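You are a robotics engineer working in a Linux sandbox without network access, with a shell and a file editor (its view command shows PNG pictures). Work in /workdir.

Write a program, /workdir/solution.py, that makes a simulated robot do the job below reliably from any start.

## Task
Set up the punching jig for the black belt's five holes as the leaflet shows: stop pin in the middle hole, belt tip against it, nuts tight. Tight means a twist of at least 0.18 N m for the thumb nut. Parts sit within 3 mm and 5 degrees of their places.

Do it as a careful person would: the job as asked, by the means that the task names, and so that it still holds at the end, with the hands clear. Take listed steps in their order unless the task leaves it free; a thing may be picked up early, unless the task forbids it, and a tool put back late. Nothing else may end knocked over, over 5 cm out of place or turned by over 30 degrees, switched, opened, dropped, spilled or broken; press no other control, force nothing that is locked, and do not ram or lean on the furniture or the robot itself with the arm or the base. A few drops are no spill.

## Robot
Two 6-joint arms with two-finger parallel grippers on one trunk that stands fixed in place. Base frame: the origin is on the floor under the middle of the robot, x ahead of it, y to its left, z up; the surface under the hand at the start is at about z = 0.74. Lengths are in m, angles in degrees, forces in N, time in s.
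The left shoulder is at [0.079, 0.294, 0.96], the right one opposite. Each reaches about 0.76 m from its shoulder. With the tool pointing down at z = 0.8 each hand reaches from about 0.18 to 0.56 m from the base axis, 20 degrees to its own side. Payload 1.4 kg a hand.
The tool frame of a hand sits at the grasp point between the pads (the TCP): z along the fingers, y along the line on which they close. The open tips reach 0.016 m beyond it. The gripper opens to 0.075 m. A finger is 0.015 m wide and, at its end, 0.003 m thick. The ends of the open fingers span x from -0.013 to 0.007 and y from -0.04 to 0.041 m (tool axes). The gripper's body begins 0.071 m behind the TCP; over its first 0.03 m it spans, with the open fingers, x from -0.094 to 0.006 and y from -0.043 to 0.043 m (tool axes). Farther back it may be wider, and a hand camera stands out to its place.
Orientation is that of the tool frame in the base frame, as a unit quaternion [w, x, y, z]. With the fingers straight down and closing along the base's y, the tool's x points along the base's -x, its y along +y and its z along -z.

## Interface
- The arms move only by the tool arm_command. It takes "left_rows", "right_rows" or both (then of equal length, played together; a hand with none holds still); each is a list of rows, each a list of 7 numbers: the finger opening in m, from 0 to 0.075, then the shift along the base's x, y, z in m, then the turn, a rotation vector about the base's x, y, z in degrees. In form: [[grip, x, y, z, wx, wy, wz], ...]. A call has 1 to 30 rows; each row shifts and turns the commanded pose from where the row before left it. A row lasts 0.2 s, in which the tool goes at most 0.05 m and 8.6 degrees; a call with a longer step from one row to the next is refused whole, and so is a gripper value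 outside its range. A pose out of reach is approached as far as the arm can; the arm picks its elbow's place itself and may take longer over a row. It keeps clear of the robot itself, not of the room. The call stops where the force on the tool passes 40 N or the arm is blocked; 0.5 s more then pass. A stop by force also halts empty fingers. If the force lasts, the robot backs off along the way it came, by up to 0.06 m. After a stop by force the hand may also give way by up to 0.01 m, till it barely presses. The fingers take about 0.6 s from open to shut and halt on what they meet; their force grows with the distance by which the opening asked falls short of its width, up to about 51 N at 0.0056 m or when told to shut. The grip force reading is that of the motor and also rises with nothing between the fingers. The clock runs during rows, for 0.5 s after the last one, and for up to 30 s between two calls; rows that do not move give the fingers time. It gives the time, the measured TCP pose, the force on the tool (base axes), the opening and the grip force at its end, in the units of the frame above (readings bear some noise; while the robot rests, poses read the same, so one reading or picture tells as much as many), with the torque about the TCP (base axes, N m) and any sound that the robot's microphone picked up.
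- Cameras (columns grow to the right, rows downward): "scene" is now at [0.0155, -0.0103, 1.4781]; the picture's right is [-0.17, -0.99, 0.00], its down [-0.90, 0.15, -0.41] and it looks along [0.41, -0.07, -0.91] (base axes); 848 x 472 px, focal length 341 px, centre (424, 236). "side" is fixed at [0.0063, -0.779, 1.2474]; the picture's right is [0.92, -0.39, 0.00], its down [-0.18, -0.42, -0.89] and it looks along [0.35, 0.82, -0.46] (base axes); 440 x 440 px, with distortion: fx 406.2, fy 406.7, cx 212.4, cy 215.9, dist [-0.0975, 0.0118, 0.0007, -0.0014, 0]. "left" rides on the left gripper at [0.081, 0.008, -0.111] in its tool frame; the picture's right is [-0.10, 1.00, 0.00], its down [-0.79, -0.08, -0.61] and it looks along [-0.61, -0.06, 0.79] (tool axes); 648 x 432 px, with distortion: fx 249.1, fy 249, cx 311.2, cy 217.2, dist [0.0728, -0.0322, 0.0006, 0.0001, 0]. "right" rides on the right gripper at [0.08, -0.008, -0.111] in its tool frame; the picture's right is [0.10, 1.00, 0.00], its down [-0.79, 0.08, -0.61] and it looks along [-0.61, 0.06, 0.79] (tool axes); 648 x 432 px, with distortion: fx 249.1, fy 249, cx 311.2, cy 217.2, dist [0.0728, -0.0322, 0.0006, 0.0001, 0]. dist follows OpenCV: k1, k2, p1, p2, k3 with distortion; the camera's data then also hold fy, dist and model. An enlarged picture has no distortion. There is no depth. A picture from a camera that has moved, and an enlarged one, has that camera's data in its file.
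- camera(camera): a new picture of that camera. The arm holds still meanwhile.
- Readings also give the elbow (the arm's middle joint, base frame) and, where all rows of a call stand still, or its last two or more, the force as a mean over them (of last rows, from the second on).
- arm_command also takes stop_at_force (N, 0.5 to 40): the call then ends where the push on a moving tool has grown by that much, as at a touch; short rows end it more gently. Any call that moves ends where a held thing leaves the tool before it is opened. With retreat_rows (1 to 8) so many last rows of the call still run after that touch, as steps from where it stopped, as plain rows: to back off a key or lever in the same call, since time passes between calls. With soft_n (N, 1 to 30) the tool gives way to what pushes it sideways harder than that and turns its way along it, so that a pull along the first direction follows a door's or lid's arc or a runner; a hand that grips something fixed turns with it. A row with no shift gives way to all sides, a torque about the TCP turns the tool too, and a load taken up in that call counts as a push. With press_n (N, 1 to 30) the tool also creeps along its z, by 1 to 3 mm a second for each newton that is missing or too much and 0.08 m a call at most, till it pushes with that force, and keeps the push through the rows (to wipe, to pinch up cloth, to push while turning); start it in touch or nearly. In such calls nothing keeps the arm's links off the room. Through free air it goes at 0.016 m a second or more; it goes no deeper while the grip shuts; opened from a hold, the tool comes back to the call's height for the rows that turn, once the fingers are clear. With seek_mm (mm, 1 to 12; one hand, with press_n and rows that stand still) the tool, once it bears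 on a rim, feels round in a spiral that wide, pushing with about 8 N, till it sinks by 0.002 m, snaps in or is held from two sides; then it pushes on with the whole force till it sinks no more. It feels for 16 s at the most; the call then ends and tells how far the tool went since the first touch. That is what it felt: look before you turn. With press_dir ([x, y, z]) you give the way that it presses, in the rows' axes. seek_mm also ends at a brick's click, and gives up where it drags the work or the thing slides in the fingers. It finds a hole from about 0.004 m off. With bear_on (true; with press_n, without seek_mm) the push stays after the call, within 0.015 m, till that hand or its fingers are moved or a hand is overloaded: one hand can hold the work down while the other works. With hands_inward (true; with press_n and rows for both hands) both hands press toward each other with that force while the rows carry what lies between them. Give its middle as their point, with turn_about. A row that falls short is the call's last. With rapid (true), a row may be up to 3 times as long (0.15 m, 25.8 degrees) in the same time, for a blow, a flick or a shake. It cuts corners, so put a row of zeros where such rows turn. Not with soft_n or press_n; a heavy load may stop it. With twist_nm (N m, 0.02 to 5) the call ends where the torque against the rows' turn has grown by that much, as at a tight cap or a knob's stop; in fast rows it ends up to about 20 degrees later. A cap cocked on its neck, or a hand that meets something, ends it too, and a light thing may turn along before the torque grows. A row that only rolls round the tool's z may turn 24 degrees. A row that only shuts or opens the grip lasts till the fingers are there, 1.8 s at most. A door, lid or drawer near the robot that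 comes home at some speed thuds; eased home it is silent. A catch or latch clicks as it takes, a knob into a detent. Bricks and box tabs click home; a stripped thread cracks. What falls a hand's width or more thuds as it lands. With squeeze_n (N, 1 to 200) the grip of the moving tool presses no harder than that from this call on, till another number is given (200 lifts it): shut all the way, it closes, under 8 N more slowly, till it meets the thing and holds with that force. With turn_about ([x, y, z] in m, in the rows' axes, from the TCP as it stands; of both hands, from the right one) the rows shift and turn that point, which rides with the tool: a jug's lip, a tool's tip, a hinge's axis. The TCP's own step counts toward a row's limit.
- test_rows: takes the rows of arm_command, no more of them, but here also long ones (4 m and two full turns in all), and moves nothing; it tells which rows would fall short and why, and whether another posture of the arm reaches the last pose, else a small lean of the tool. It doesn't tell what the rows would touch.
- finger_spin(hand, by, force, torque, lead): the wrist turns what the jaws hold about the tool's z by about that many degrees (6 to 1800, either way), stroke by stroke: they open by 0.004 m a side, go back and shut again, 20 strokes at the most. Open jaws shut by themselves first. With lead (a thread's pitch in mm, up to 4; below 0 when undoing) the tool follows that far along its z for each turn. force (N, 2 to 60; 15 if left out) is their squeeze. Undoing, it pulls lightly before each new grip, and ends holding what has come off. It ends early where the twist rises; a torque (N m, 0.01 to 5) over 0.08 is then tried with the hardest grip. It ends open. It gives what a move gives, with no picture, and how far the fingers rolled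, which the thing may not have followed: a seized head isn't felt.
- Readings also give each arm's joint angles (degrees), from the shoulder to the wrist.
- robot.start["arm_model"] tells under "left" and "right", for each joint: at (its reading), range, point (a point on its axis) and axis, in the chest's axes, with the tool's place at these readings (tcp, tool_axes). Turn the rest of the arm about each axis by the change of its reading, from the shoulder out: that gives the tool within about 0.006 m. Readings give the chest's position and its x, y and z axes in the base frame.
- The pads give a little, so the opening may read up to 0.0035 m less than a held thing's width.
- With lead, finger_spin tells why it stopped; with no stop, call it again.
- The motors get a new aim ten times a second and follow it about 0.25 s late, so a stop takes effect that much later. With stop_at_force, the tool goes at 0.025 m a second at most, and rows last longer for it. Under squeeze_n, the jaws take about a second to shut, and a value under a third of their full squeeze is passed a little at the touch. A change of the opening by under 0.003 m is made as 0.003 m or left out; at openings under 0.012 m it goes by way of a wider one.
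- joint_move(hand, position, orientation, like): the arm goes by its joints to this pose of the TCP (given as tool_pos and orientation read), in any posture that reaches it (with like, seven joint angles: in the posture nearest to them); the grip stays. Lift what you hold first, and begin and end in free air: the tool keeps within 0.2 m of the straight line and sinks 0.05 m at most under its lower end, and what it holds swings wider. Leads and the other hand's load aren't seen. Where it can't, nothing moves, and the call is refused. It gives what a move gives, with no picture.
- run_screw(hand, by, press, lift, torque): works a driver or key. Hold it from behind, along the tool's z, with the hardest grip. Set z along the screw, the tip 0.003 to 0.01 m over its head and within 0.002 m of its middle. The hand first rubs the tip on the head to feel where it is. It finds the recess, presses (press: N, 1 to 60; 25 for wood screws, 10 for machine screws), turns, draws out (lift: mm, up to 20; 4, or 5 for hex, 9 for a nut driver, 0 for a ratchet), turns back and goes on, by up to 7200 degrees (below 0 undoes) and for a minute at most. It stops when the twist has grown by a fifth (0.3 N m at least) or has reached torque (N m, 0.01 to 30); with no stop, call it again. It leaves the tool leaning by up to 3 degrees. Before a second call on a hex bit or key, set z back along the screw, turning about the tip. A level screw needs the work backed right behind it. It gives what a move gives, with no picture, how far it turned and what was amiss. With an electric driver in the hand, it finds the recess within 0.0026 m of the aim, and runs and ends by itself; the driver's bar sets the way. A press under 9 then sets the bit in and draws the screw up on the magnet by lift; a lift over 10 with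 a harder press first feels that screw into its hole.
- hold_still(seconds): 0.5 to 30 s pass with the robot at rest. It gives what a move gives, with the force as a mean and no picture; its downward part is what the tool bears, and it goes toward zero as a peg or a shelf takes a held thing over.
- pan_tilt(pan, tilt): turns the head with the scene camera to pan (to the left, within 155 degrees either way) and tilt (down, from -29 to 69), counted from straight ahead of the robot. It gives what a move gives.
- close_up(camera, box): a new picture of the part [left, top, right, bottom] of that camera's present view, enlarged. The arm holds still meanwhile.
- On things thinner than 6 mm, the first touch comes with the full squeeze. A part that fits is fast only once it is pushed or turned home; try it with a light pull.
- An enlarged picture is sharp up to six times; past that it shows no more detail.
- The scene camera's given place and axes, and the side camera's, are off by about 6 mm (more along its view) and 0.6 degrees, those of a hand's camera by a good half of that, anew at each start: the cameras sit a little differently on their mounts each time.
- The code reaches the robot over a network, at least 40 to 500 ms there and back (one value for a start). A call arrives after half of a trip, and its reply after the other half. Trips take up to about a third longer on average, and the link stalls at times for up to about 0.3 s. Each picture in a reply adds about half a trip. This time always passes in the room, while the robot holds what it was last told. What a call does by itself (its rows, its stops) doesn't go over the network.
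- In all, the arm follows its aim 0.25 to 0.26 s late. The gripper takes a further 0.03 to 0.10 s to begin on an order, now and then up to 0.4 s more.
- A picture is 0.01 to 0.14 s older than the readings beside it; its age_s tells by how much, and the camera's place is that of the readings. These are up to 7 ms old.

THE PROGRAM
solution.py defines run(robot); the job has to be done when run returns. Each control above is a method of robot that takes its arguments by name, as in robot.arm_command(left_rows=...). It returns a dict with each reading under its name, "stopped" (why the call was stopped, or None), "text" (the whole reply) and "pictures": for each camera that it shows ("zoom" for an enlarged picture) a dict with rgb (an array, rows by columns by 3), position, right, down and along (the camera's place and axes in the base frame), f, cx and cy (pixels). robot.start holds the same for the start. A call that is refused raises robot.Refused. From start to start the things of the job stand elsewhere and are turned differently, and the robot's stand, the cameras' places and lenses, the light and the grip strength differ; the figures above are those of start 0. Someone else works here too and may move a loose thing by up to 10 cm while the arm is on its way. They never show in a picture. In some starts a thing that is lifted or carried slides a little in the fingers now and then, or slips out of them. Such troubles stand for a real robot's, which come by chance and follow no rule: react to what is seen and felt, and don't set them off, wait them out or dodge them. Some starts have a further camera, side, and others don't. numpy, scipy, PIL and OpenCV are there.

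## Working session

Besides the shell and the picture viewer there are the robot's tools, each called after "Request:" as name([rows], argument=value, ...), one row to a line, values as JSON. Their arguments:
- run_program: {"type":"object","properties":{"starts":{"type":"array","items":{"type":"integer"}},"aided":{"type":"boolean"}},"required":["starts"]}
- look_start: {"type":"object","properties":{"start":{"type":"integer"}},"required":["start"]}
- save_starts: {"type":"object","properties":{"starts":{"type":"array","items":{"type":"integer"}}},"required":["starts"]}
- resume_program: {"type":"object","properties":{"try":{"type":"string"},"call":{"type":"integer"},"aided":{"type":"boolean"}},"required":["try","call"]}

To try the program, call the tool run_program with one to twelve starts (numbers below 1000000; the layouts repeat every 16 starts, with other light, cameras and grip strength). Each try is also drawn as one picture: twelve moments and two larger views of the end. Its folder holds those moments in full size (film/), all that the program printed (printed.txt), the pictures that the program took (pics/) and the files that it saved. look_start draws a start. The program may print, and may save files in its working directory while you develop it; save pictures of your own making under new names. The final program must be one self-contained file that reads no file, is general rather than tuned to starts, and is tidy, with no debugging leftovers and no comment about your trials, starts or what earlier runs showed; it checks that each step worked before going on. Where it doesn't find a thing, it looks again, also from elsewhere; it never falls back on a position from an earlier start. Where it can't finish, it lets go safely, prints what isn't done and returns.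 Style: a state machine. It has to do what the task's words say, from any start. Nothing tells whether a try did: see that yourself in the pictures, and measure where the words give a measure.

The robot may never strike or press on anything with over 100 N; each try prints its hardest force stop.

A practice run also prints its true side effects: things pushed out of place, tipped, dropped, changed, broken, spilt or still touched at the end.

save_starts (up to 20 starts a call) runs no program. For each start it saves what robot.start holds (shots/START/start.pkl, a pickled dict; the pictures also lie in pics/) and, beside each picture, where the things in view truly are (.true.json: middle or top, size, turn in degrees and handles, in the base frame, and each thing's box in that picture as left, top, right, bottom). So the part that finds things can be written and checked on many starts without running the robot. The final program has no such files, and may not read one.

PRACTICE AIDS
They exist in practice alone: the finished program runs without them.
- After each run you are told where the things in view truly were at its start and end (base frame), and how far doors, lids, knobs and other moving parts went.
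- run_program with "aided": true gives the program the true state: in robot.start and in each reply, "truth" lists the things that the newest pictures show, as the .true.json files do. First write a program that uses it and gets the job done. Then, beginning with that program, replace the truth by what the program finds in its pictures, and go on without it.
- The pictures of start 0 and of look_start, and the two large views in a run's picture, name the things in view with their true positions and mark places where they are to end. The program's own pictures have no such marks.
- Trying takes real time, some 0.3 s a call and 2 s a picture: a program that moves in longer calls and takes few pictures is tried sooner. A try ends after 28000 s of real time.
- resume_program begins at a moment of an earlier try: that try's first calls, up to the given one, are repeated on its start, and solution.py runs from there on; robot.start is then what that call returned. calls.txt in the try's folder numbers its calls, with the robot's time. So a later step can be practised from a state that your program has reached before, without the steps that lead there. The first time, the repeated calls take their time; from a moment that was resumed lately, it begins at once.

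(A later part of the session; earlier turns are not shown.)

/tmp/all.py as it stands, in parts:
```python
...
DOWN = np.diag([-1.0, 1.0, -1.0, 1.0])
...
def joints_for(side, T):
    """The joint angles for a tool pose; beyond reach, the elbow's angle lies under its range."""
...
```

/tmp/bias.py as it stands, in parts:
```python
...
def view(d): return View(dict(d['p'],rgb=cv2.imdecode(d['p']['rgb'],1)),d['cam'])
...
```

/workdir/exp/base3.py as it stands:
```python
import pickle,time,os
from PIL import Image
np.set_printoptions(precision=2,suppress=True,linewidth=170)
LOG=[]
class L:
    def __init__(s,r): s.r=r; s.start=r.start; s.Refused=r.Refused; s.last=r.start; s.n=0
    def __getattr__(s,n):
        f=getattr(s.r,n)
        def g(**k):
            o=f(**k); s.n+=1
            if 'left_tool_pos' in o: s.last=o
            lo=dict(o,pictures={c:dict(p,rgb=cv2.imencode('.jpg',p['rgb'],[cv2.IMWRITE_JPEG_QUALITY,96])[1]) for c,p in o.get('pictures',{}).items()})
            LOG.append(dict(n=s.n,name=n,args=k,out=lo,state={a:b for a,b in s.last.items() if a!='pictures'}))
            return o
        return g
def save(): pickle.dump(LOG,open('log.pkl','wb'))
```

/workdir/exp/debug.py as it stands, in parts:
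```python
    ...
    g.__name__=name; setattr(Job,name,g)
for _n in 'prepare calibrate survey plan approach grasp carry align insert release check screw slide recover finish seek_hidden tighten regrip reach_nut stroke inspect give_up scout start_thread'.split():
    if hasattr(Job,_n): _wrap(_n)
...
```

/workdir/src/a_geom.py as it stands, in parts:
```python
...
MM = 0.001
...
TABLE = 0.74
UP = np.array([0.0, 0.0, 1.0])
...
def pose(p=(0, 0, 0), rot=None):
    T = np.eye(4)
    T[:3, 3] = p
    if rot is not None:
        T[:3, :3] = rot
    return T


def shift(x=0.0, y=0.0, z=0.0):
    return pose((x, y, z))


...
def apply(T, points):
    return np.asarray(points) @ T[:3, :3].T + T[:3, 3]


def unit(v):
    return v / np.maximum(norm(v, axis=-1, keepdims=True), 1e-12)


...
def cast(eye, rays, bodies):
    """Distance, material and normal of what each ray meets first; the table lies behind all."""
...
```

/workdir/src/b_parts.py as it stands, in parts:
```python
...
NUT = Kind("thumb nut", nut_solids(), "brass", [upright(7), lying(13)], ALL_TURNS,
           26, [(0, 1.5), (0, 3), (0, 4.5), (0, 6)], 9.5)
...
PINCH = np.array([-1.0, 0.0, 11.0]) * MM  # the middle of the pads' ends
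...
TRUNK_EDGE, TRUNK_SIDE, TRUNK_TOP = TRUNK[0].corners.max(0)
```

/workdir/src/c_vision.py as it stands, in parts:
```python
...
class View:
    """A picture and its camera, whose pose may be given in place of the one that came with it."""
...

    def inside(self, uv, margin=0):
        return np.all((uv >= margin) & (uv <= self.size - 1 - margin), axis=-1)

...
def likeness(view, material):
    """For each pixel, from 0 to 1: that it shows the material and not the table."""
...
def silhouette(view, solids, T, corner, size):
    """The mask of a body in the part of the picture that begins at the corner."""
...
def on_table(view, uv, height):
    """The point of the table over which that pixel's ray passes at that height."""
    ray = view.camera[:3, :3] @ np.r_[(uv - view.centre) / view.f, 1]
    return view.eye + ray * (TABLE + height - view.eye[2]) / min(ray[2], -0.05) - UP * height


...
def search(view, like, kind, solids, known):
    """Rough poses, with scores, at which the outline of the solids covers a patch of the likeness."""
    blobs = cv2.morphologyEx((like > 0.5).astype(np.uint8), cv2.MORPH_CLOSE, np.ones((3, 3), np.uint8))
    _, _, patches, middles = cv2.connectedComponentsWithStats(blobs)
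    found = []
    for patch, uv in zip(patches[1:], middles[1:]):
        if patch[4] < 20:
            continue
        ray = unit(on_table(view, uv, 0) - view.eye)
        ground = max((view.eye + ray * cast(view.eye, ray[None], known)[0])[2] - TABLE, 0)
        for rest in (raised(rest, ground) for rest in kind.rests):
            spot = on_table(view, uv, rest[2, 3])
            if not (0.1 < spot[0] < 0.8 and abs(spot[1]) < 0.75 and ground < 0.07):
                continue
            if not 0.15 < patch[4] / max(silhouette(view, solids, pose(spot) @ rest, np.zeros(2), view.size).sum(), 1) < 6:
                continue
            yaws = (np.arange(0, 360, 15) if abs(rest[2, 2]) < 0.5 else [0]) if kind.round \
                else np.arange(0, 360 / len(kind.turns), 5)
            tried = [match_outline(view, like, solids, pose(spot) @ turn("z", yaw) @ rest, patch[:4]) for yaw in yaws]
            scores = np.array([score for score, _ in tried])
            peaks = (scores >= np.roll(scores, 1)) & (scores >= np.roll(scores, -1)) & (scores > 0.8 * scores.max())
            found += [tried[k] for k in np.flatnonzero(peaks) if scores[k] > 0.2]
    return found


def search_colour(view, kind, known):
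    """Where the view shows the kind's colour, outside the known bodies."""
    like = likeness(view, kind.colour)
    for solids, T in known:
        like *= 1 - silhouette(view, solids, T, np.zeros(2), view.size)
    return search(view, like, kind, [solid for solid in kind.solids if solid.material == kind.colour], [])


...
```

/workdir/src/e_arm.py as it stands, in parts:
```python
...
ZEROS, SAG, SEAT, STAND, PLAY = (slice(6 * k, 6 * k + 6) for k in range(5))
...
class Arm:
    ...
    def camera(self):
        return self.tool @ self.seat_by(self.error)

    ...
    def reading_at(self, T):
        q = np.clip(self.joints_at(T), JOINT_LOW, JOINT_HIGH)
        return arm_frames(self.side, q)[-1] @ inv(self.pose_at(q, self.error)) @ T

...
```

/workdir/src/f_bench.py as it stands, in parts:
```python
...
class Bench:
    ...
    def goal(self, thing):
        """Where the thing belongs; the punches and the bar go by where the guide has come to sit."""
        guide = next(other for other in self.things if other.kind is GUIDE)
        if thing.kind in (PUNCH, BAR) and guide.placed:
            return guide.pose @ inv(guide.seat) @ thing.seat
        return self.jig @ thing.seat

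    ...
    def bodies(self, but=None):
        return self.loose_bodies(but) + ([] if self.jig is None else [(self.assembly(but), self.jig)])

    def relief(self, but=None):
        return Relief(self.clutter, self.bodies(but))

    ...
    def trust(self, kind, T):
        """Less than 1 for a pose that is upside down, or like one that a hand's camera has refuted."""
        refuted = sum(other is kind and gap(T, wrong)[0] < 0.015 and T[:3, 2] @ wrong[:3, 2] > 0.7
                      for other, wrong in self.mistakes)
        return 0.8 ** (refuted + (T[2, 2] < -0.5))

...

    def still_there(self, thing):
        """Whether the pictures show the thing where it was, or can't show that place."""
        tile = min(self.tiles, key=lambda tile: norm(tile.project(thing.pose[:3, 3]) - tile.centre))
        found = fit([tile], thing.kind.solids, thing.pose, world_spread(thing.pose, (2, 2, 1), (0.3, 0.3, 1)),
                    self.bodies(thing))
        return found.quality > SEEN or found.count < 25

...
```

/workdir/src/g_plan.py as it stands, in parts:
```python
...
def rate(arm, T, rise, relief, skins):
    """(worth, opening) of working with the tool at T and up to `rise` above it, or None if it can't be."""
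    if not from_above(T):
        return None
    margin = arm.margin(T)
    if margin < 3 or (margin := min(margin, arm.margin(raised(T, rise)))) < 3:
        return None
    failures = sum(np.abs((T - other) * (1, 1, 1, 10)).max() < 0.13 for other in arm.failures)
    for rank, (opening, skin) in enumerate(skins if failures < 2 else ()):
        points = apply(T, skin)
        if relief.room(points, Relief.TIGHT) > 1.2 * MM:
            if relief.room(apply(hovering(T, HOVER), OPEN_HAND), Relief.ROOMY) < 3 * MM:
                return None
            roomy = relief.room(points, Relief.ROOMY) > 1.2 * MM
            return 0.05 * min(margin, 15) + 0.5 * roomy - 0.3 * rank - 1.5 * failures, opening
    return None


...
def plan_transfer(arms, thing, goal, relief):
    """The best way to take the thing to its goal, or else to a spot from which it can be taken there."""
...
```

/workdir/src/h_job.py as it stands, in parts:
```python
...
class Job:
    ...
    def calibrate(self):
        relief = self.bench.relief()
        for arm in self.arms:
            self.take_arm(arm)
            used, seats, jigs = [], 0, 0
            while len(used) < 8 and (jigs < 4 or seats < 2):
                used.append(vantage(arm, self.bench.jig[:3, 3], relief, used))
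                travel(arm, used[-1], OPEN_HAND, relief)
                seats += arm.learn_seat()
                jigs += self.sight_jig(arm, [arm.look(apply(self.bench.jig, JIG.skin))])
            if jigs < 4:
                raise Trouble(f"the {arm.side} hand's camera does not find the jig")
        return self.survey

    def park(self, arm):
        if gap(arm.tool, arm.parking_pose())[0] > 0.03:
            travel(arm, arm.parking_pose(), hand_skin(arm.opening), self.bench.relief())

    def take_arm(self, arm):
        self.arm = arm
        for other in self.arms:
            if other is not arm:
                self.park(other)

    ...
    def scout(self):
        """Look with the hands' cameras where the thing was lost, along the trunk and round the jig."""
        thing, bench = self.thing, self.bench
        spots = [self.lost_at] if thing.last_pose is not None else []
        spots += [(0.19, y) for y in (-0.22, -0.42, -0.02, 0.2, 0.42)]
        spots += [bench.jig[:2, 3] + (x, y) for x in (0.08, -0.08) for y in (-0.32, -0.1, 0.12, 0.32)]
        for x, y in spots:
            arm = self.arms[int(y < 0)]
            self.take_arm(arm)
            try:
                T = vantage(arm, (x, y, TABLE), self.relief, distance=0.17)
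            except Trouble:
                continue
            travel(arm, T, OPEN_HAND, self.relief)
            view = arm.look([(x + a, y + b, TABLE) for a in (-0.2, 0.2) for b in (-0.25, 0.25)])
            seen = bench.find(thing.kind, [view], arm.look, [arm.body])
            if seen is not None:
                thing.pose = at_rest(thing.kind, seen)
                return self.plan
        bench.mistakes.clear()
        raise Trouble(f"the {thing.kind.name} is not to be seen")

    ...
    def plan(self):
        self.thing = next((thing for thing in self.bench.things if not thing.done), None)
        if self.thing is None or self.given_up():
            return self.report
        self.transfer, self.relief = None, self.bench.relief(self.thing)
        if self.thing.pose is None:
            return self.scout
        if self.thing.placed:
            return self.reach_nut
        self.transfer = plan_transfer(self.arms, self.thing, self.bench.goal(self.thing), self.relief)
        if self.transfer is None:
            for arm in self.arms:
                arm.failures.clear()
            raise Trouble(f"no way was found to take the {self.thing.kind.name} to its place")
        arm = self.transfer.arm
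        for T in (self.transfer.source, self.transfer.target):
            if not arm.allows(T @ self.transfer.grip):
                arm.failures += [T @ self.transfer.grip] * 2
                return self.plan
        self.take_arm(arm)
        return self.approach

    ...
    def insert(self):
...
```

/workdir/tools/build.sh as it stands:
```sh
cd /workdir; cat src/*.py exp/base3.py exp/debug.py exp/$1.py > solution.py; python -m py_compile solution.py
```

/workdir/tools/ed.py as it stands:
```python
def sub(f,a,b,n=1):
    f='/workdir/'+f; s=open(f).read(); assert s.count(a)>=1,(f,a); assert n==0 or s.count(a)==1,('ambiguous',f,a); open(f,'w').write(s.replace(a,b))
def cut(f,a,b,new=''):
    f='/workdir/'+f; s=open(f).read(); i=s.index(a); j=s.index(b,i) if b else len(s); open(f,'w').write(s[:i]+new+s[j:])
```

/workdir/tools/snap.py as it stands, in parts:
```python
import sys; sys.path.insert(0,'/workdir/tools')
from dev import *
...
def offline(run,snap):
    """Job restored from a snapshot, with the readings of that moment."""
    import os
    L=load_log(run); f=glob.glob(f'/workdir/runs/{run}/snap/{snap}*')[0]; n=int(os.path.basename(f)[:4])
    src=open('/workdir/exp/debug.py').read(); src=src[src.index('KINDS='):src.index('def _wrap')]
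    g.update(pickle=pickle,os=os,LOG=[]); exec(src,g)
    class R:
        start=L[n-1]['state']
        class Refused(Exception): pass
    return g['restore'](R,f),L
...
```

View /tmp/m.png

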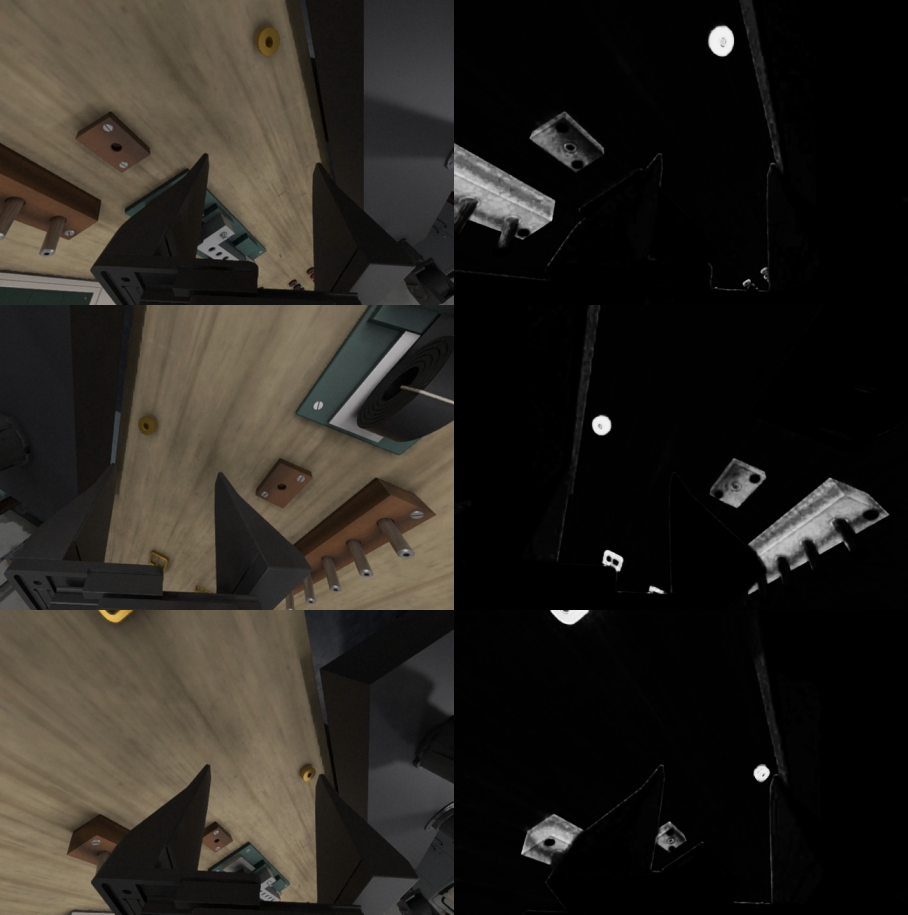

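```bash
cd /workdir && cat > /tmp/e6.py <<'E'
import sys; sys.path.insert(0,'/workdir/tools')
from ed import *
V='src/c_vision.py'; H='src/h_job.py'; B='src/f_bench.py'; P='src/g_plan.py'
sub(V,'''    like = likeness(view, kind.colour)
    for solids, T in known:
        like *= 1 - silhouette(view, solids, T, np.zeros(2), view.size)
    return search(''','''    rays = view.rays(np.dstack(np.meshgrid(*(np.arange(1, size, 3) for size in view.size))))
    free = cast(view.eye, rays.reshape(-1, 3), known)[1].reshape(rays.shape[:2]) == "wood"
    like = likeness(view, kind.colour) * cv2.resize(np.float32(free), tuple(int(size) for size in view.size))
    return search(''')
sub(V,'''    def inside(self, uv, margin=0):''','''    def rays(self, uv):
        """The directions of those pixels of an enlarged picture, which has no distortion."""
        return unit(np.insert((uv - self.centre) / self.f, 2, 1, axis=-1) @ self.camera[:3, :3].T)

    def inside(self, uv, margin=0):''')
sub(V,'''    ray = view.camera[:3, :3] @ np.r_[(uv - view.centre) / view.f, 1]
''','''    ray = view.rays(uv)
''')
sub(V,'''        ray = unit(on_table(view, uv, 0) - view.eye)
''','''        ray = view.rays(uv)
''')
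sub(B,'''        """Less than 1 for a pose that is upside down, or like one that a hand's camera has refuted."""''','''        """Less than 1 for an unlikely pose, or one like a pose that has led nowhere."""''')
sub(B,'(refuted + (T[2, 2] < -0.5))','(refuted + (T[2, 2] < (0.5 if kind is NUT else -0.5)))')
sub(B,'''    def still_there(self, thing):''','''    def move_by(self, T):
        """Shift all that is known of the bench."""
        self.jig, self.whole.camera = T @ self.jig, T @ self.whole.camera
        self.furniture = {kind: T @ place for kind, place in self.furniture.items()}
        for thing in self.things:
            thing.pose = None if thing.pose is None else T @ thing.pose

    def still_there(self, thing):''')
sub(H,'''does not find the jig")
        return self.survey
''','''does not find the jig")
        return self.anchor

    def anchor(self):
        """The arms' readings tell better than the head's camera how far ahead of the trunk the bench is."""
        T = pose(self.bench.jig[:3, 3] + 0.08 * UP) @ DOWN
        ahead = np.mean([(arm.reading_at(T) - T)[0, 3] for arm in self.arms])
        self.bench.move_by(shift(ahead))
        for arm in self.arms:
            arm.error[STAND.start] += ahead / MM
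        return self.survey
''')
sub(H,'''        spots = [self.lost_at] if thing.last_pose is not None else []
''','''        spots = [] if thing.last_pose is None else [thing.last_pose[:2, 3], self.lost_at]
''')
sub(H,'''                arm.failures.clear()
''','''                arm.failures.clear()
            self.bench.mistakes.append((self.thing.kind, self.thing.pose))
''')
sub(P,'''        points = apply(T, skin)
        if relief.room''','''        points = apply(T, skin)
        tips = points[:, 2] < TABLE + 0.03  # these may reach under the trunk
        points[tips, 0] = np.maximum(points[tips, 0], TRUNK_EDGE + 8 * MM)
        if relief.room''')
sub('exp/debug.py',"scout start_thread","scout start_thread anchor")
E
python /tmp/e6.py; cat > /tmp/p6.py <<'E'
import sys,re,time; sys.path.insert(0,'/workdir/tools')
from snap import *
globals().update(g)
for run,snap in (('027_start116','0455_plan'),('027_start122','0508_plan'),('027_start126','0526_plan')):
    j,L=offline(run,snap); t=next(t for t in j.bench.things if not t.done); j.anchor()
    print(run,t.pose[:3,3],j.bench.jig[:3,3]); y=t.pose[1,3]
    for x in (0.185,0.175,0.165,0.155):
        t.pose=shift(x,y,0.747); t0=time.time(); p=plan_transfer(j.arms,t,j.bench.goal(t),j.bench.relief(t))
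        print('  ',x,p and (p.arm.side,'tilt %.0f'%np.degrees(np.arctan2(-p.grip[2,0],-p.grip[2,2])),apply(p.grip,PINCH)[2],p.opening,p.final,joints_for(p.arm.side,p.source@p.grip).round()),'%.1fs'%(time.time()-t0))
j,L=offline('027_start126','0542_plan'); arm=j.arms[1]
for n in (518,552):
    j.link.readings=L[n-1]['state']; v=View(L[n-1]['out']['pictures']['zoom'],arm.camera); t0=time.time()
    print([(round(s,2),T[:3,3]) for s,T in search_colour(v,NUT,j.bench.bodies()+[arm.body])][:4],time.time()-t0)
E
python /tmp/p6.py
```

```text
027_start116 [ 0.175 -0.164  0.747] [ 0.396 -0.033  0.74 ]
   0.185 ('right', 'tilt -30', np.float64(0.003000000000000001), 0.04, True, array([ 29.,  40., 123.,  44.,  14., -25.])) 9.2s
   0.175 ('right', 'tilt -35', np.float64(0.003000000000000001), 0.04, True, array([ 28.,  43., 121.,  48.,  16., -24.])) 5.1s
   0.165 ('right', 'tilt -35', np.float64(0.003000000000000001), 0.04, True, array([ 29.,  42., 123.,  46.,  16., -25.])) 3.3s
   0.155 None 4.4s
027_start122 [ 0.193 -0.228  0.753] [ 0.395 -0.115  0.74 ]
   0.185 ('right', 'tilt -30', np.float64(0.003000000000000001), 0.04, True, array([ 16.,  37., 129.,  43.,   8., -14.])) 4.9s
   0.175 ('right', 'tilt -35', np.float64(0.003000000000000001), 0.04, True, array([ 16.,  41., 127.,  46.,   9., -13.])) 4.2s
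   0.165 ('right', 'tilt -35', np.float64(0.003000000000000001), 0.04, True, array([ 17.,  40., 129.,  44.,   9., -14.])) 5.5s
   0.155 None 8.2s
027_start126 [ 0.182 -0.268  0.747] [ 0.393 -0.018  0.74 ]
   0.185 ('right', 'tilt -30', np.float64(0.003000000000000001), 0.04, True, array([  7.,  37., 131.,  43.,   4.,  -6.])) 3.9s
   0.175 ('right', 'tilt -35', np.float64(0.003000000000000001), 0.04, True, array([  7.,  40., 129.,  46.,   4.,  -6.])) 4.9s
   0.165 ('right', 'tilt -35', np.float64(0.003000000000000001), 0.04, True, array([  8.,  40., 131.,  44.,   4.,  -6.])) 7.0s
   0.155 None 9.3s
[(0.84, array([ 0.172, -0.261,  0.747])), (0.72, array([ 0.176, -0.263,  0.753])), (0.71, array([ 0.172, -0.261,  0.753]))] 0.4257628917694092
[(0.81, array([ 0.173, -0.264,  0.747])), (0.77, array([ 0.174, -0.263,  0.753])), (0.78, array([ 0.176, -0.261,  0.753])), (0.37, array([ 0.257, -0.539,  0.747]))] 0.25830531120300293
```

```bash
cd /workdir; sh tools/build.sh full
```

```text
(no output)
```

Request:
run_program(starts=[132,138,142,128,130,131,133,137,140,148])

```text
start 132: the program ran to its end; ended at 1588 s after 1085 calls; force stops 0; side effects: none; picture: runs/028_start132/film.png
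truly, at the start (base frame, m): punching pad middle [0.453, 0.325, 0.745], turned -168.0 degrees; stop pin middle [0.323, -0.096, 0.754], turned -23.0 degrees; pointed belt blank middle [0.254, 0.01, 0.77], turned -96.0 degrees; punch guide middle [0.317, 0.251, 0.754], turned -83.0 degrees; drive punch middle [0.47, -0.233, 0.782], turned -90.0 degrees; drive punch middle [0.47, -0.269, 0.782], turned -90.0 degrees; drive punch middle [0.47, -0.305, 0.782], turned -90.0 degrees; drive punch middle [0.47, -0.341, 0.782], turned -90.0 degrees; drive punch middle [0.47, -0.377, 0.782], turned -90.0 degrees; striking bar middle [0.507, 0.087, 0.749], turned 71.0 degrees; thumb nut middle [0.179, -0.148, 0.747], turned 133.0 degrees; thumb nut middle [0.373, -0.341, 0.747], turned -81.0 degrees; brass buckle prong middle [0.282, -0.554, 0.751], turned to -0.0 degrees (shut 0.0, open 75.0); brass buckle middle [0.287, -0.598, 0.744], turned -84.0 degrees; belt keeper middle [0.405, -0.57, 0.747], turned -75.0 degrees; leather washer middle [0.285, 0.433, 0.745], turned -90.0 degrees
truly, at the end (base frame, m): punching pad middle [0.395, -0.019, 0.755], turned 90.0 degrees; stop pin middle [0.395, 0.094, 0.765], turned 34.0 degrees; pointed belt blank middle [0.395, -0.04, 0.79], turned -90.0 degrees; punch guide middle [0.395, -0.02, 0.778], turned 90.0 degrees; drive punch middle [0.47, -0.233, 0.782], turned -90.0 degrees; drive punch middle [0.47, -0.269, 0.782], turned -90.0 degrees; drive punch middle [0.47, -0.305, 0.782], turned -90.0 degrees; drive punch middle [0.47, -0.341, 0.782], turned -90.0 degrees; drive punch middle [0.47, -0.377, 0.782], turned -90.0 degrees; striking bar middle [0.507, 0.087, 0.749], turned 71.0 degrees; thumb nut middle [0.179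, -0.148, 0.747], turned 133.0 degrees; thumb nut middle [0.426, 0.04, 0.799], turned -49.0 degrees; brass buckle prong middle [0.282, -0.554, 0.751], turned to -0.0 degrees (shut 0.0, open 75.0); leather washer middle [0.285, 0.561, 0.745], turned -90.0 degrees; brass buckle middle [0.287, -0.598, 0.744], turned -84.0 degrees; leather washer middle [0.285, 0.497, 0.745], turned -90.0 degrees
truly, parts that move: brass buckle prong turns from 0 (shut) to 75 (open) degrees: -0 at the start, -0 to -0 on the way, -0 at the end
approach: the guide is not where it was
grasp: the fingers can't get down to the thumb nut
grasp: the fingers can't get down to the thumb nut
plan: no way was found to take the thumb nut to its place
grasp: the fingers can't get down to the thumb nut
grasp: the fingers can't get down to the thumb nut
plan: no way was found to take the thumb nut to its place
grasp: the fingers can't get down to the thumb nut
grasp: the fingers can't get down to the thumb nut
plan: no way was found to take the thumb nut to its place
scout: the thumb nut is not to be seen
grasp: the fingers can't get down to the thumb nut
grasp: the fingers can't get down to the thumb nut
not done: placing the thumb nut
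not done: placing the punch
not done: placing the punch
not done: placing the punch
not done: placing the punch
not done: placing the punch
not done: placing the striking bar

start 138: the program ran to its end; ended at 1504 s after 947 calls; force stops 0; side effects: none; picture: runs/028_start138/film.png
truly, at the start (base frame, m): punching pad middle [0.456, 0.126, 0.745], turned -142.0 degrees; stop pin middle [0.368, -0.416, 0.754], turned -1.0 degrees; pointed belt blank middle [0.581, -0.47, 0.77], turned 131.0 degrees; punch guide middle [0.251, -0.057, 0.754], turned -100.0 degrees; drive punch middle [0.47, -0.333, 0.782], turned -90.0 degrees; drive punch middle [0.47, -0.369, 0.782], turned -90.0 degrees; drive punch middle [0.47, -0.405, 0.782], turned -90.0 degrees; drive punch middle [0.47, -0.441, 0.782], turned -90.0 degrees; drive punch middle [0.47, -0.477, 0.782], turned -90.0 degrees; striking bar middle [0.484, 0.231, 0.749], turned -151.0 degrees; thumb nut middle [0.188, -0.232, 0.747], turned -122.0 degrees; thumb nut middle [0.374, -0.46, 0.747], turned 106.0 degrees; brass buckle prong middle [0.282, -0.654, 0.751], turned to -0.0 degrees (shut 0.0, open 75.0); brass buckle middle [0.287, -0.698, 0.744], turned -84.0 degrees; belt keeper middle [0.405, -0.67, 0.747], turned -75.0 degrees; leather washer middle [0.285, 0.333, 0.745], turned -90.0 degrees
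truly, at the end (base frame, m): punching pad middle [0.395, -0.12, 0.755], turned 90.0 degrees; stop pin middle [0.395, -0.006, 0.765], turned -148.0 degrees; pointed belt blank middle [0.395, -0.14, 0.79], turned -90.0 degrees; punch guide middle [0.395, -0.12, 0.778], turned -90.0 degrees; drive punch middle [0.395, -0.076, 0.799], turned 105.0 degrees; drive punch middle [0.395, -0.098, 0.799], turned 105.0 degrees; drive punch middle [0.395, -0.12, 0.799], turned 105.0 degrees; drive punch middle [0.395, -0.142, 0.799], turned -60.0 degrees; drive punch middle [0.395, -0.164, 0.799], turned -44.0 degrees; striking bar middle [0.395, -0.12, 0.837], turned 90.0 degrees; thumb nut middle [0.364, -0.18, 0.799], turned -28.0 degrees; thumb nut middle [0.426, -0.06, 0.799], turned -42.0 degrees; leather washer middle [0.285, 0.525, 0.745], turned -90.0 degrees; brass buckle prong middle [0.282, -0.654, 0.751], turned to -0.0 degrees (shut 0.0, open 75.0); leather washer middle [0.285, 0.461, 0.745], turned -90.0 degrees; brass buckle middle [0.287, -0.698, 0.744], turned -84.0 degrees
truly, parts that move: brass buckle prong turns from 0 (shut) to 75 (open) degrees: -0 at the start, -0 to -0 on the way, -0 at the end
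carry: the right arm was stopped: stopped in row 4 (right hand): the held thing left the tool; the commanded pose is now the measured one

start 142: the program ran to its end; ended at 1618 s after 986 calls; force stops 0; side effects: none; picture: runs/028_start142/film.png
truly, at the start (base frame, m): punching pad middle [0.482, 0.05, 0.745], turned 101.0 degrees; stop pin middle [0.25, -0.144, 0.754], turned -117.0 degrees; pointed belt blank middle [0.221, 0.007, 0.77], turned -74.0 degrees; punch guide middle [0.331, 0.273, 0.754], turned 160.0 degrees; drive punch middle [0.47, -0.233, 0.782], turned -90.0 degrees; drive punch middle [0.47, -0.269, 0.782], turned -90.0 degrees; drive punch middle [0.47, -0.305, 0.782], turned -90.0 degrees; drive punch middle [0.47, -0.341, 0.782], turned -90.0 degrees; drive punch middle [0.47, -0.377, 0.782], turned -90.0 degrees; striking bar middle [0.485, 0.293, 0.749], turned -34.0 degrees; thumb nut middle [0.286, -0.257, 0.747], turned 36.0 degrees; thumb nut middle [0.187, -0.26, 0.747], turned -59.0 degrees; brass buckle prong middle [0.282, -0.554, 0.751], turned to -0.0 degrees (shut 0.0, open 75.0); brass buckle middle [0.287, -0.598, 0.744], turned -84.0 degrees; belt keeper middle [0.405, -0.57, 0.747], turned -75.0 degrees; leather washer middle [0.285, 0.433, 0.745], turned -90.0 degrees
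truly, at the end (base frame, m): punching pad middle [0.395, -0.02, 0.755], turned 90.0 degrees; stop pin middle [0.395, 0.094, 0.765], turned -99.0 degrees; pointed belt blank middle [0.395, -0.04, 0.79], turned -90.0 degrees; punch guide middle [0.394, -0.02, 0.778], turned 90.0 degrees; drive punch middle [0.395, 0.024, 0.799], turned 120.0 degrees; drive punch middle [0.395, 0.002, 0.799], turned 120.0 degrees; drive punch middle [0.395, -0.02, 0.799], turned 121.0 degrees; drive punch middle [0.395, -0.042, 0.799], turned 120.0 degrees; drive punch middle [0.395, -0.064, 0.799], turned 105.0 degrees; striking bar middle [0.395, -0.019, 0.837], turned -90.0 degrees; thumb nut middle [0.426, 0.04, 0.799], turned -20.0 degrees; thumb nut middle [0.364, -0.08, 0.799], turned 52.0 degrees; brass buckle prong middle [0.282, -0.554, 0.751], turned to -0.0 degrees (shut 0.0, open 75.0); leather washer middle [0.285, 0.561, 0.745], turned -90.0 degrees; brass buckle middle [0.287, -0.598, 0.744], turned -84.0 degrees; leather washer middle [0.285, 0.497, 0.745], turned -90.0 degrees
truly, parts that move: brass buckle prong turns from 0 (shut) to 75 (open) degrees: -0 at the start, -0 to -0 on the way, -0 at the end

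start 128: the program ran to its end; ended at 1778 s after 1052 calls; force stops 0; side effects: none; picture: runs/028_start128/film.png
truly, at the start (base frame, m): punching pad middle [0.464, 0.278, 0.745], turned 129.0 degrees; stop pin middle [0.425, -0.262, 0.754], turned 14.0 degrees; pointed belt blank middle [0.243, -0.081, 0.77], turned -108.0 degrees; punch guide middle [0.267, 0.252, 0.754], turned -64.0 degrees; drive punch middle [0.47, -0.233, 0.782], turned -90.0 degrees; drive punch middle [0.47, -0.269, 0.782], turned -90.0 degrees; drive punch middle [0.47, -0.305, 0.782], turned -90.0 degrees; drive punch middle [0.47, -0.341, 0.782], turned -90.0 degrees; drive punch middle [0.47, -0.377, 0.782], turned -90.0 degrees; striking bar middle [0.493, 0.168, 0.749], turned 179.0 degrees; thumb nut middle [0.329, -0.185, 0.747], turned -115.0 degrees; thumb nut middle [0.264, -0.359, 0.747], turned -118.0 degrees; leather washer middle [0.36, 0.433, 0.745], turned -90.0 degrees; leather washer middle [0.285, 0.433, 0.745], turned -90.0 degrees; brass pommel middle [0.435, 0.433, 0.749], turned -90.0 degrees; punching leaflet middle [0.635, -0.105, 0.873], turned -98.0 degrees
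truly, at the end (base frame, m): punching pad middle [0.395, -0.02, 0.755], turned 90.0 degrees; stop pin middle [0.395, 0.094, 0.765], turned -16.0 degrees; pointed belt blank middle [0.396, -0.04, 0.79], turned -90.0 degrees; punch guide middle [0.395, -0.019, 0.778], turned -90.0 degrees; drive punch middle [0.395, 0.025, 0.799], turned 120.0 degrees; drive punch middle [0.395, 0.002, 0.799], turned 120.0 degrees; drive punch middle [0.395, -0.02, 0.799], turned -90.0 degrees; drive punch middle [0.395, -0.041, 0.799], turned 120.0 degrees; drive punch middle [0.395, -0.063, 0.799], turned 120.0 degrees; striking bar middle [0.395, -0.019, 0.837], turned 90.0 degrees; thumb nut middle [0.364, -0.08, 0.799], turned 159.0 degrees; thumb nut middle [0.426, 0.04, 0.799], turned 65.0 degrees; brass buckle prong middle [0.282, -0.554, 0.751], turned to -0.0 degrees (shut 0.0, open 75.0); leather washer middle [0.285, 0.561, 0.745], turned -90.0 degrees; brass buckle middle [0.287, -0.598, 0.744], turned -84.0 degrees; leather washer middle [0.285, 0.497, 0.745], turned -90.0 degrees
truly, parts that move: brass buckle prong turns from 0 (shut) to 75 (open) degrees: -0 at the start, -0 to -0 on the way, -0 at the end
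check: the pad does not sit right
check: the pad does not sit right

start 130: the program ran to its end; ended at 1716 s after 1008 calls; force stops 0; side effects: none; picture: runs/028_start130/film.png
truly, at the start (base frame, m): punching pad middle [0.386, 0.077, 0.745], turned -88.0 degrees; stop pin middle [0.412, -0.364, 0.754], turned 172.0 degrees; pointed belt blank middle [0.29, -0.119, 0.77], turned -85.0 degrees; punch guide middle [0.256, 0.145, 0.754], turned 60.0 degrees; drive punch middle [0.47, -0.383, 0.782], turned -90.0 degrees; drive punch middle [0.47, -0.419, 0.782], turned -90.0 degrees; drive punch middle [0.47, -0.455, 0.782], turned -90.0 degrees; drive punch middle [0.47, -0.491, 0.782], turned -90.0 degrees; drive punch middle [0.47, -0.527, 0.782], turned -90.0 degrees; striking bar middle [0.49, 0.159, 0.749], turned -110.0 degrees; thumb nut middle [0.296, -0.332, 0.747], turned 166.0 degrees; thumb nut middle [0.315, -0.435, 0.747], turned 65.0 degrees; punching leaflet middle [0.604, -0.187, 0.873], turned -89.0 degrees; leather washer middle [0.285, 0.283, 0.745], turned -90.0 degrees; leather washer middle [0.36, 0.283, 0.745], turned -90.0 degrees; brass pommel middle [0.435, 0.283, 0.749], turned -90.0 degrees
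truly, at the end (base frame, m): punching pad middle [0.395, -0.17, 0.755], turned -90.0 degrees; stop pin middle [0.395, -0.056, 0.765], turned 37.0 degrees; pointed belt blank middle [0.395, -0.19, 0.79], turned -90.0 degrees; punch guide middle [0.395, -0.17, 0.778], turned -90.0 degrees; drive punch middle [0.396, -0.126, 0.799], turned 104.0 degrees; drive punch middle [0.396, -0.148, 0.799], turned -60.0 degrees; drive punch middle [0.396, -0.17, 0.799], turned -75.0 degrees; drive punch middle [0.396, -0.192, 0.799], turned 103.0 degrees; drive punch middle [0.396, -0.214, 0.799], turned -45.0 degrees; striking bar middle [0.397, -0.17, 0.837], turned 90.0 degrees; thumb nut middle [0.426, -0.11, 0.799], turned 17.0 degrees; thumb nut middle [0.364, -0.23, 0.799], turned -85.0 degrees; leather washer middle [0.285, 0.475, 0.745], turned -90.0 degrees; maul bolt middle [0.375, 0.6, 0.803], turned -90.0 degrees; small rawhide disc middle [0.27, 0.72, 0.747], turned -90.0 degrees; leather washer middle [0.285, 0.411, 0.745], turned -90.0 degrees
truly, parts that move: brass buckle prong turns from 0 (shut) to 75 (open) degrees: -0 at the start, -0 to -0 on the way, -0 at the end
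carry: the left arm was stopped: stopped in row 10 (left hand): the held thing left the tool; the commanded pose is now the measured one
grasp: the right arm was stopped: stopped in row 6 (right hand): the held thing left the tool; the commanded pose is now the measured one
carry: the right arm was stopped: stopped in row 4 (right hand): the held thing left the tool; the commanded pose is now the measured one
approach: the thumb nut is not where it was
approach: the thumb nut is not where it was

start 131: the program ran to its end; ended at 1632 s after 993 calls; force stops 0; side effects: none; picture: runs/028_start131/film.png
truly, at the start (base frame, m): punching pad middle [0.473, 0.151, 0.745], turned 93.0 degrees; stop pin middle [0.542, -0.257, 0.754], turned 89.0 degrees; pointed belt blank middle [0.297, -0.201, 0.77], turned -89.0 degrees; punch guide middle [0.3, 0.127, 0.754], turned -125.0 degrees; drive punch middle [0.52, -0.333, 0.782], turned -90.0 degrees; drive punch middle [0.52, -0.369, 0.782], turned -90.0 degrees; drive punch middle [0.52, -0.405, 0.782], turned -90.0 degrees; drive punch middle [0.52, -0.441, 0.782], turned -90.0 degrees; drive punch middle [0.52, -0.477, 0.782], turned -90.0 degrees; striking bar middle [0.56, 0.059, 0.749], turned 61.0 degrees; thumb nut middle [0.354, -0.192, 0.747], turned 102.0 degrees; thumb nut middle [0.34, -0.411, 0.747], turned 119.0 degrees; leather washer middle [0.335, 0.333, 0.745], turned -90.0 degrees; leather washer middle [0.41, 0.333, 0.745], turned -90.0 degrees; brass pommel middle [0.485, 0.333, 0.749], turned -90.0 degrees; leather washer middle [0.335, 0.397, 0.745], turned -90.0 degrees
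truly, at the end (base frame, m): punching pad middle [0.446, -0.12, 0.755], turned 90.0 degrees; stop pin middle [0.445, -0.006, 0.765], turned -45.0 degrees; pointed belt blank middle [0.445, -0.14, 0.79], turned -90.0 degrees; punch guide middle [0.445, -0.12, 0.778], turned -90.0 degrees; drive punch middle [0.445, -0.075, 0.799], turned 105.0 degrees; drive punch middle [0.445, -0.097, 0.799], turned 105.0 degrees; drive punch middle [0.445, -0.119, 0.799], turned 105.0 degrees; drive punch middle [0.445, -0.141, 0.799], turned -60.0 degrees; drive punch middle [0.445, -0.163, 0.799], turned -59.0 degrees; striking bar middle [0.444, -0.12, 0.837], turned -90.0 degrees; thumb nut middle [0.476, -0.06, 0.799], turned -89.0 degrees; thumb nut middle [0.414, -0.18, 0.799], turned 35.0 degrees; leather washer middle [0.335, 0.525, 0.745], turned -90.0 degrees; leather washer middle [0.335, 0.461, 0.745], turned -90.0 degrees; brass buckle prong middle [0.332, -0.654, 0.751], turned to -0.0 degrees (shut 0.0, open 75.0); brass buckle middle [0.337, -0.698, 0.744], turned -84.0 degrees
truly, parts that move: brass buckle prong turns from 0 (shut) to 75 (open) degrees: -0 at the start, -0 to -0 on the way, -0 at the end
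approach: the thumb nut is not where it was

start 133: the program ran to its end; ended at 1550 s after 941 calls; force stops 0; side effects: none; picture: runs/028_start133/film.png
truly, at the start (base frame, m): punching pad middle [0.55, 0.319, 0.745], turned -20.0 degrees; stop pin middle [0.484, -0.214, 0.754], turned -52.0 degrees; pointed belt blank middle [0.242, -0.071, 0.77], turned -85.0 degrees; punch guide middle [0.33, 0.174, 0.754], turned 5.0 degrees; drive punch middle [0.47, -0.283, 0.782], turned -90.0 degrees; drive punch middle [0.47, -0.319, 0.782], turned -90.0 degrees; drive punch middle [0.47, -0.355, 0.782], turned -90.0 degrees; drive punch middle [0.47, -0.391, 0.782], turned -90.0 degrees; drive punch middle [0.47, -0.427, 0.782], turned -90.0 degrees; striking bar middle [0.481, 0.199, 0.749], turned 27.0 degrees; thumb nut middle [0.286, -0.261, 0.747], turned -145.0 degrees; thumb nut middle [0.403, -0.362, 0.747], turned -6.0 degrees; brass buckle prong middle [0.282, -0.604, 0.751], turned to -0.0 degrees (shut 0.0, open 75.0); brass buckle middle [0.287, -0.648, 0.744], turned -84.0 degrees; belt keeper middle [0.405, -0.62, 0.747], turned -75.0 degrees; leather washer middle [0.285, 0.383, 0.745], turned -90.0 degrees
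truly, at the end (base frame, m): punching pad middle [0.395, -0.07, 0.755], turned -90.0 degrees; stop pin middle [0.395, 0.044, 0.765], turned 157.0 degrees; pointed belt blank middle [0.395, -0.09, 0.79], turned -90.0 degrees; punch guide middle [0.395, -0.071, 0.778], turned -90.0 degrees; drive punch middle [0.395, -0.027, 0.799], turned 120.0 degrees; drive punch middle [0.395, -0.049, 0.799], turned 105.0 degrees; drive punch middle [0.395, -0.07, 0.799], turned 120.0 degrees; drive punch middle [0.395, -0.093, 0.799], turned 105.0 degrees; drive punch middle [0.395, -0.115, 0.799], turned 105.0 degrees; striking bar middle [0.395, -0.07, 0.837], turned -90.0 degrees; thumb nut middle [0.426, -0.01, 0.799], turned 156.0 degrees; thumb nut middle [0.364, -0.13, 0.799], turned -168.0 degrees; brass buckle prong middle [0.282, -0.604, 0.751], turned to -0.0 degrees (shut 0.0, open 75.0); leather washer middle [0.285, 0.575, 0.745], turned -90.0 degrees; leather washer middle [0.285, 0.511, 0.745], turned -90.0 degrees; brass buckle middle [0.287, -0.648, 0.744], turned -84.0 degrees
truly, parts that move: brass buckle prong turns from 0 (shut) to 75 (open) degrees: -0 at the start, -0 to -0 on the way, -0 at the end

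start 137: the program ran to its end; ended at 1510 s after 967 calls; force stops 0; side effects: none; picture: runs/028_start137/film.png
truly, at the start (base frame, m): punching pad middle [0.45, 0.155, 0.745], turned -3.0 degrees; stop pin middle [0.279, -0.113, 0.754], turned 78.0 degrees; pointed belt blank middle [0.318, 0.041, 0.77], turned -81.0 degrees; punch guide middle [0.376, 0.304, 0.754], turned -100.0 degrees; drive punch middle [0.52, -0.233, 0.782], turned -90.0 degrees; drive punch middle [0.52, -0.269, 0.782], turned -90.0 degrees; drive punch middle [0.52, -0.305, 0.782], turned -90.0 degrees; drive punch middle [0.52, -0.341, 0.782], turned -90.0 degrees; drive punch middle [0.52, -0.377, 0.782], turned -90.0 degrees; striking bar middle [0.534, 0.256, 0.749], turned 61.0 degrees; thumb nut middle [0.312, -0.228, 0.747], turned -155.0 degrees; thumb nut middle [0.451, -0.333, 0.747], turned 5.0 degrees; brass buckle prong middle [0.332, -0.554, 0.751], turned to -0.0 degrees (shut 0.0, open 75.0); brass buckle middle [0.337, -0.598, 0.744], turned -84.0 degrees; belt keeper middle [0.455, -0.57, 0.747], turned -75.0 degrees; leather washer middle [0.335, 0.433, 0.745], turned -90.0 degrees
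truly, at the end (base frame, m): punching pad middle [0.445, -0.021, 0.755], turned -90.0 degrees; stop pin middle [0.445, 0.094, 0.765], turned 107.0 degrees; pointed belt blank middle [0.445, -0.04, 0.79], turned -90.0 degrees; punch guide middle [0.445, -0.02, 0.778], turned 90.0 degrees; drive punch middle [0.445, 0.023, 0.799], turned 120.0 degrees; drive punch middle [0.445, 0.002, 0.799], turned -90.0 degrees; drive punch middle [0.445, -0.02, 0.799], turned 121.0 degrees; drive punch middle [0.445, -0.042, 0.799], turned 120.0 degrees; drive punch middle [0.445, -0.064, 0.799], turned 120.0 degrees; striking bar middle [0.446, -0.02, 0.837], turned -90.0 degrees; thumb nut middle [0.414, -0.08, 0.799], turned 149.0 degrees; thumb nut middle [0.476, 0.04, 0.799], turned -8.0 degrees; brass buckle prong middle [0.332, -0.554, 0.751], turned to -0.0 degrees (shut 0.0, open 75.0); leather washer middle [0.335, 0.561, 0.745], turned -90.0 degrees; brass buckle middle [0.337, -0.598, 0.744], turned -84.0 degrees; leather washer middle [0.335, 0.497, 0.745], turned -90.0 degrees
truly, parts that move: brass buckle prong turns from 0 (shut) to 75 (open) degrees: -0 at the start, -0 to -0 on the way, -0 at the end

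start 140: the program ran to its end; ended at 1607 s after 1008 calls; force stops 0; side effects: none; picture: runs/028_start140/film.png
truly, at the start (base frame, m): punching pad middle [0.459, 0.232, 0.745], turned -94.0 degrees; stop pin middle [0.331, -0.248, 0.754], turned -96.0 degrees; pointed belt blank middle [0.284, 0.038, 0.77], turned -110.0 degrees; punch guide middle [0.329, 0.298, 0.754], turned -85.0 degrees; drive punch middle [0.52, -0.233, 0.782], turned -90.0 degrees; drive punch middle [0.52, -0.269, 0.782], turned -90.0 degrees; drive punch middle [0.52, -0.305, 0.782], turned -90.0 degrees; drive punch middle [0.52, -0.341, 0.782], turned -90.0 degrees; drive punch middle [0.52, -0.377, 0.782], turned -90.0 degrees; striking bar middle [0.562, 0.134, 0.749], turned 130.0 degrees; thumb nut middle [0.355, -0.163, 0.747], turned -58.0 degrees; thumb nut middle [0.459, -0.386, 0.747], turned -53.0 degrees; brass buckle prong middle [0.332, -0.554, 0.751], turned to -0.0 degrees (shut 0.0, open 75.0); brass buckle middle [0.337, -0.598, 0.744], turned -84.0 degrees; leather washer middle [0.335, 0.433, 0.745], turned -90.0 degrees; leather washer middle [0.41, 0.433, 0.745], turned -90.0 degrees
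truly, at the end (base frame, m): punching pad middle [0.445, -0.02, 0.755], turned 90.0 degrees; stop pin middle [0.445, 0.094, 0.765], turned -125.0 degrees; pointed belt blank middle [0.445, -0.04, 0.79], turned -90.0 degrees; punch guide middle [0.445, -0.02, 0.778], turned 90.0 degrees; drive punch middle [0.445, 0.024, 0.799], turned 120.0 degrees; drive punch middle [0.445, 0.002, 0.799], turned 118.0 degrees; drive punch middle [0.445, -0.02, 0.799], turned 120.0 degrees; drive punch middle [0.445, -0.042, 0.799], turned 120.0 degrees; drive punch middle [0.445, -0.064, 0.799], turned 105.0 degrees; striking bar middle [0.446, -0.02, 0.837], turned 90.0 degrees; thumb nut middle [0.476, 0.04, 0.799], turned -159.0 degrees; thumb nut middle [0.414, -0.08, 0.799], turned 95.0 degrees; leather washer middle [0.335, 0.561, 0.745], turned -90.0 degrees; brass buckle prong middle [0.332, -0.554, 0.751], turned to -0.0 degrees (shut 0.0, open 75.0); leather washer middle [0.335, 0.497, 0.745], turned -90.0 degrees; brass buckle middle [0.337, -0.598, 0.744], turned -84.0 degrees
truly, parts that move: brass buckle prong turns from 0 (shut) to 75 (open) degrees: -0 at the start, -0 to -0 on the way, -0 at the end
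approach: the thumb nut is not where it was
carry: the right arm was stopped: stopped in row 25 (right hand): the held thing left the tool; the commanded pose is now the measured one

start 148: the program ran to its end; ended at 1631 s after 955 calls; force stops 0; side effects: none; picture: runs/028_start148/film.png
truly, at the start (base frame, m): punching pad middle [0.452, 0.325, 0.745], turned -168.0 degrees; stop pin middle [0.323, -0.096, 0.754], turned -23.0 degrees; pointed belt blank middle [0.254, 0.01, 0.77], turned -96.0 degrees; punch guide middle [0.317, 0.251, 0.754], turned -83.0 degrees; drive punch middle [0.47, -0.233, 0.782], turned -90.0 degrees; drive punch middle [0.47, -0.269, 0.782], turned -90.0 degrees; drive punch middle [0.47, -0.305, 0.782], turned -90.0 degrees; drive punch middle [0.47, -0.341, 0.782], turned -90.0 degrees; drive punch middle [0.47, -0.377, 0.782], turned -90.0 degrees; striking bar middle [0.507, 0.087, 0.749], turned 71.0 degrees; thumb nut middle [0.179, -0.148, 0.747], turned 133.0 degrees; thumb nut middle [0.373, -0.341, 0.747], turned -81.0 degrees; brass buckle prong middle [0.282, -0.554, 0.751], turned to -0.0 degrees (shut 0.0, open 75.0); brass buckle middle [0.287, -0.598, 0.744], turned -84.0 degrees; belt keeper middle [0.405, -0.57, 0.747], turned -75.0 degrees; leather washer middle [0.285, 0.433, 0.745], turned -90.0 degrees
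truly, at the end (base frame, m): punching pad middle [0.395, -0.019, 0.755], turned 90.0 degrees; stop pin middle [0.395, 0.094, 0.765], turned 28.0 degrees; pointed belt blank middle [0.395, -0.04, 0.79], turned -90.0 degrees; punch guide middle [0.395, -0.02, 0.778], turned 90.0 degrees; drive punch middle [0.47, -0.233, 0.782], turned -90.0 degrees; drive punch middle [0.47, -0.269, 0.782], turned -90.0 degrees; drive punch middle [0.47, -0.305, 0.782], turned -90.0 degrees; drive punch middle [0.47, -0.341, 0.782], turned -90.0 degrees; drive punch middle [0.47, -0.377, 0.782], turned -90.0 degrees; striking bar middle [0.507, 0.087, 0.749], turned 71.0 degrees; thumb nut middle [0.179, -0.148, 0.747], turned 133.0 degrees; thumb nut middle [0.426, 0.04, 0.799], turned -48.0 degrees; brass buckle prong middle [0.282, -0.554, 0.751], turned to -0.0 degrees (shut 0.0, open 75.0); leather washer middle [0.285, 0.561, 0.745], turned -90.0 degrees; leather washer middle [0.285, 0.497, 0.745], turned -90.0 degrees; brass buckle middle [0.287, -0.598, 0.744], turned -84.0 degrees
truly, parts that move: brass buckle prong turns from 0 (shut) to 75 (open) degrees: -0 at the start, -0 to -0 on the way, -0 at the end
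grasp: the fingers can't get down to the thumb nut
grasp: the fingers can't get down to the thumb nut
plan: no way was found to take the thumb nut to its place
grasp: the fingers can't get down to the thumb nut
grasp: the fingers can't get down to the thumb nut
plan: no way was found to take the thumb nut to its place
grasp: the fingers can't get down to the thumb nut
grasp: the fingers can't get down to the thumb nut
plan: no way was found to take the thumb nut to its place
scout: the thumb nut is not to be seen
grasp: the fingers can't get down to the thumb nut
grasp: the fingers can't get down to the thumb nut
not done: placing the thumb nut
not done: placing the punch
not done: placing the punch
not done: placing the punch
not done: placing the punch
not done: placing the punch
not done: placing the striking bar
```

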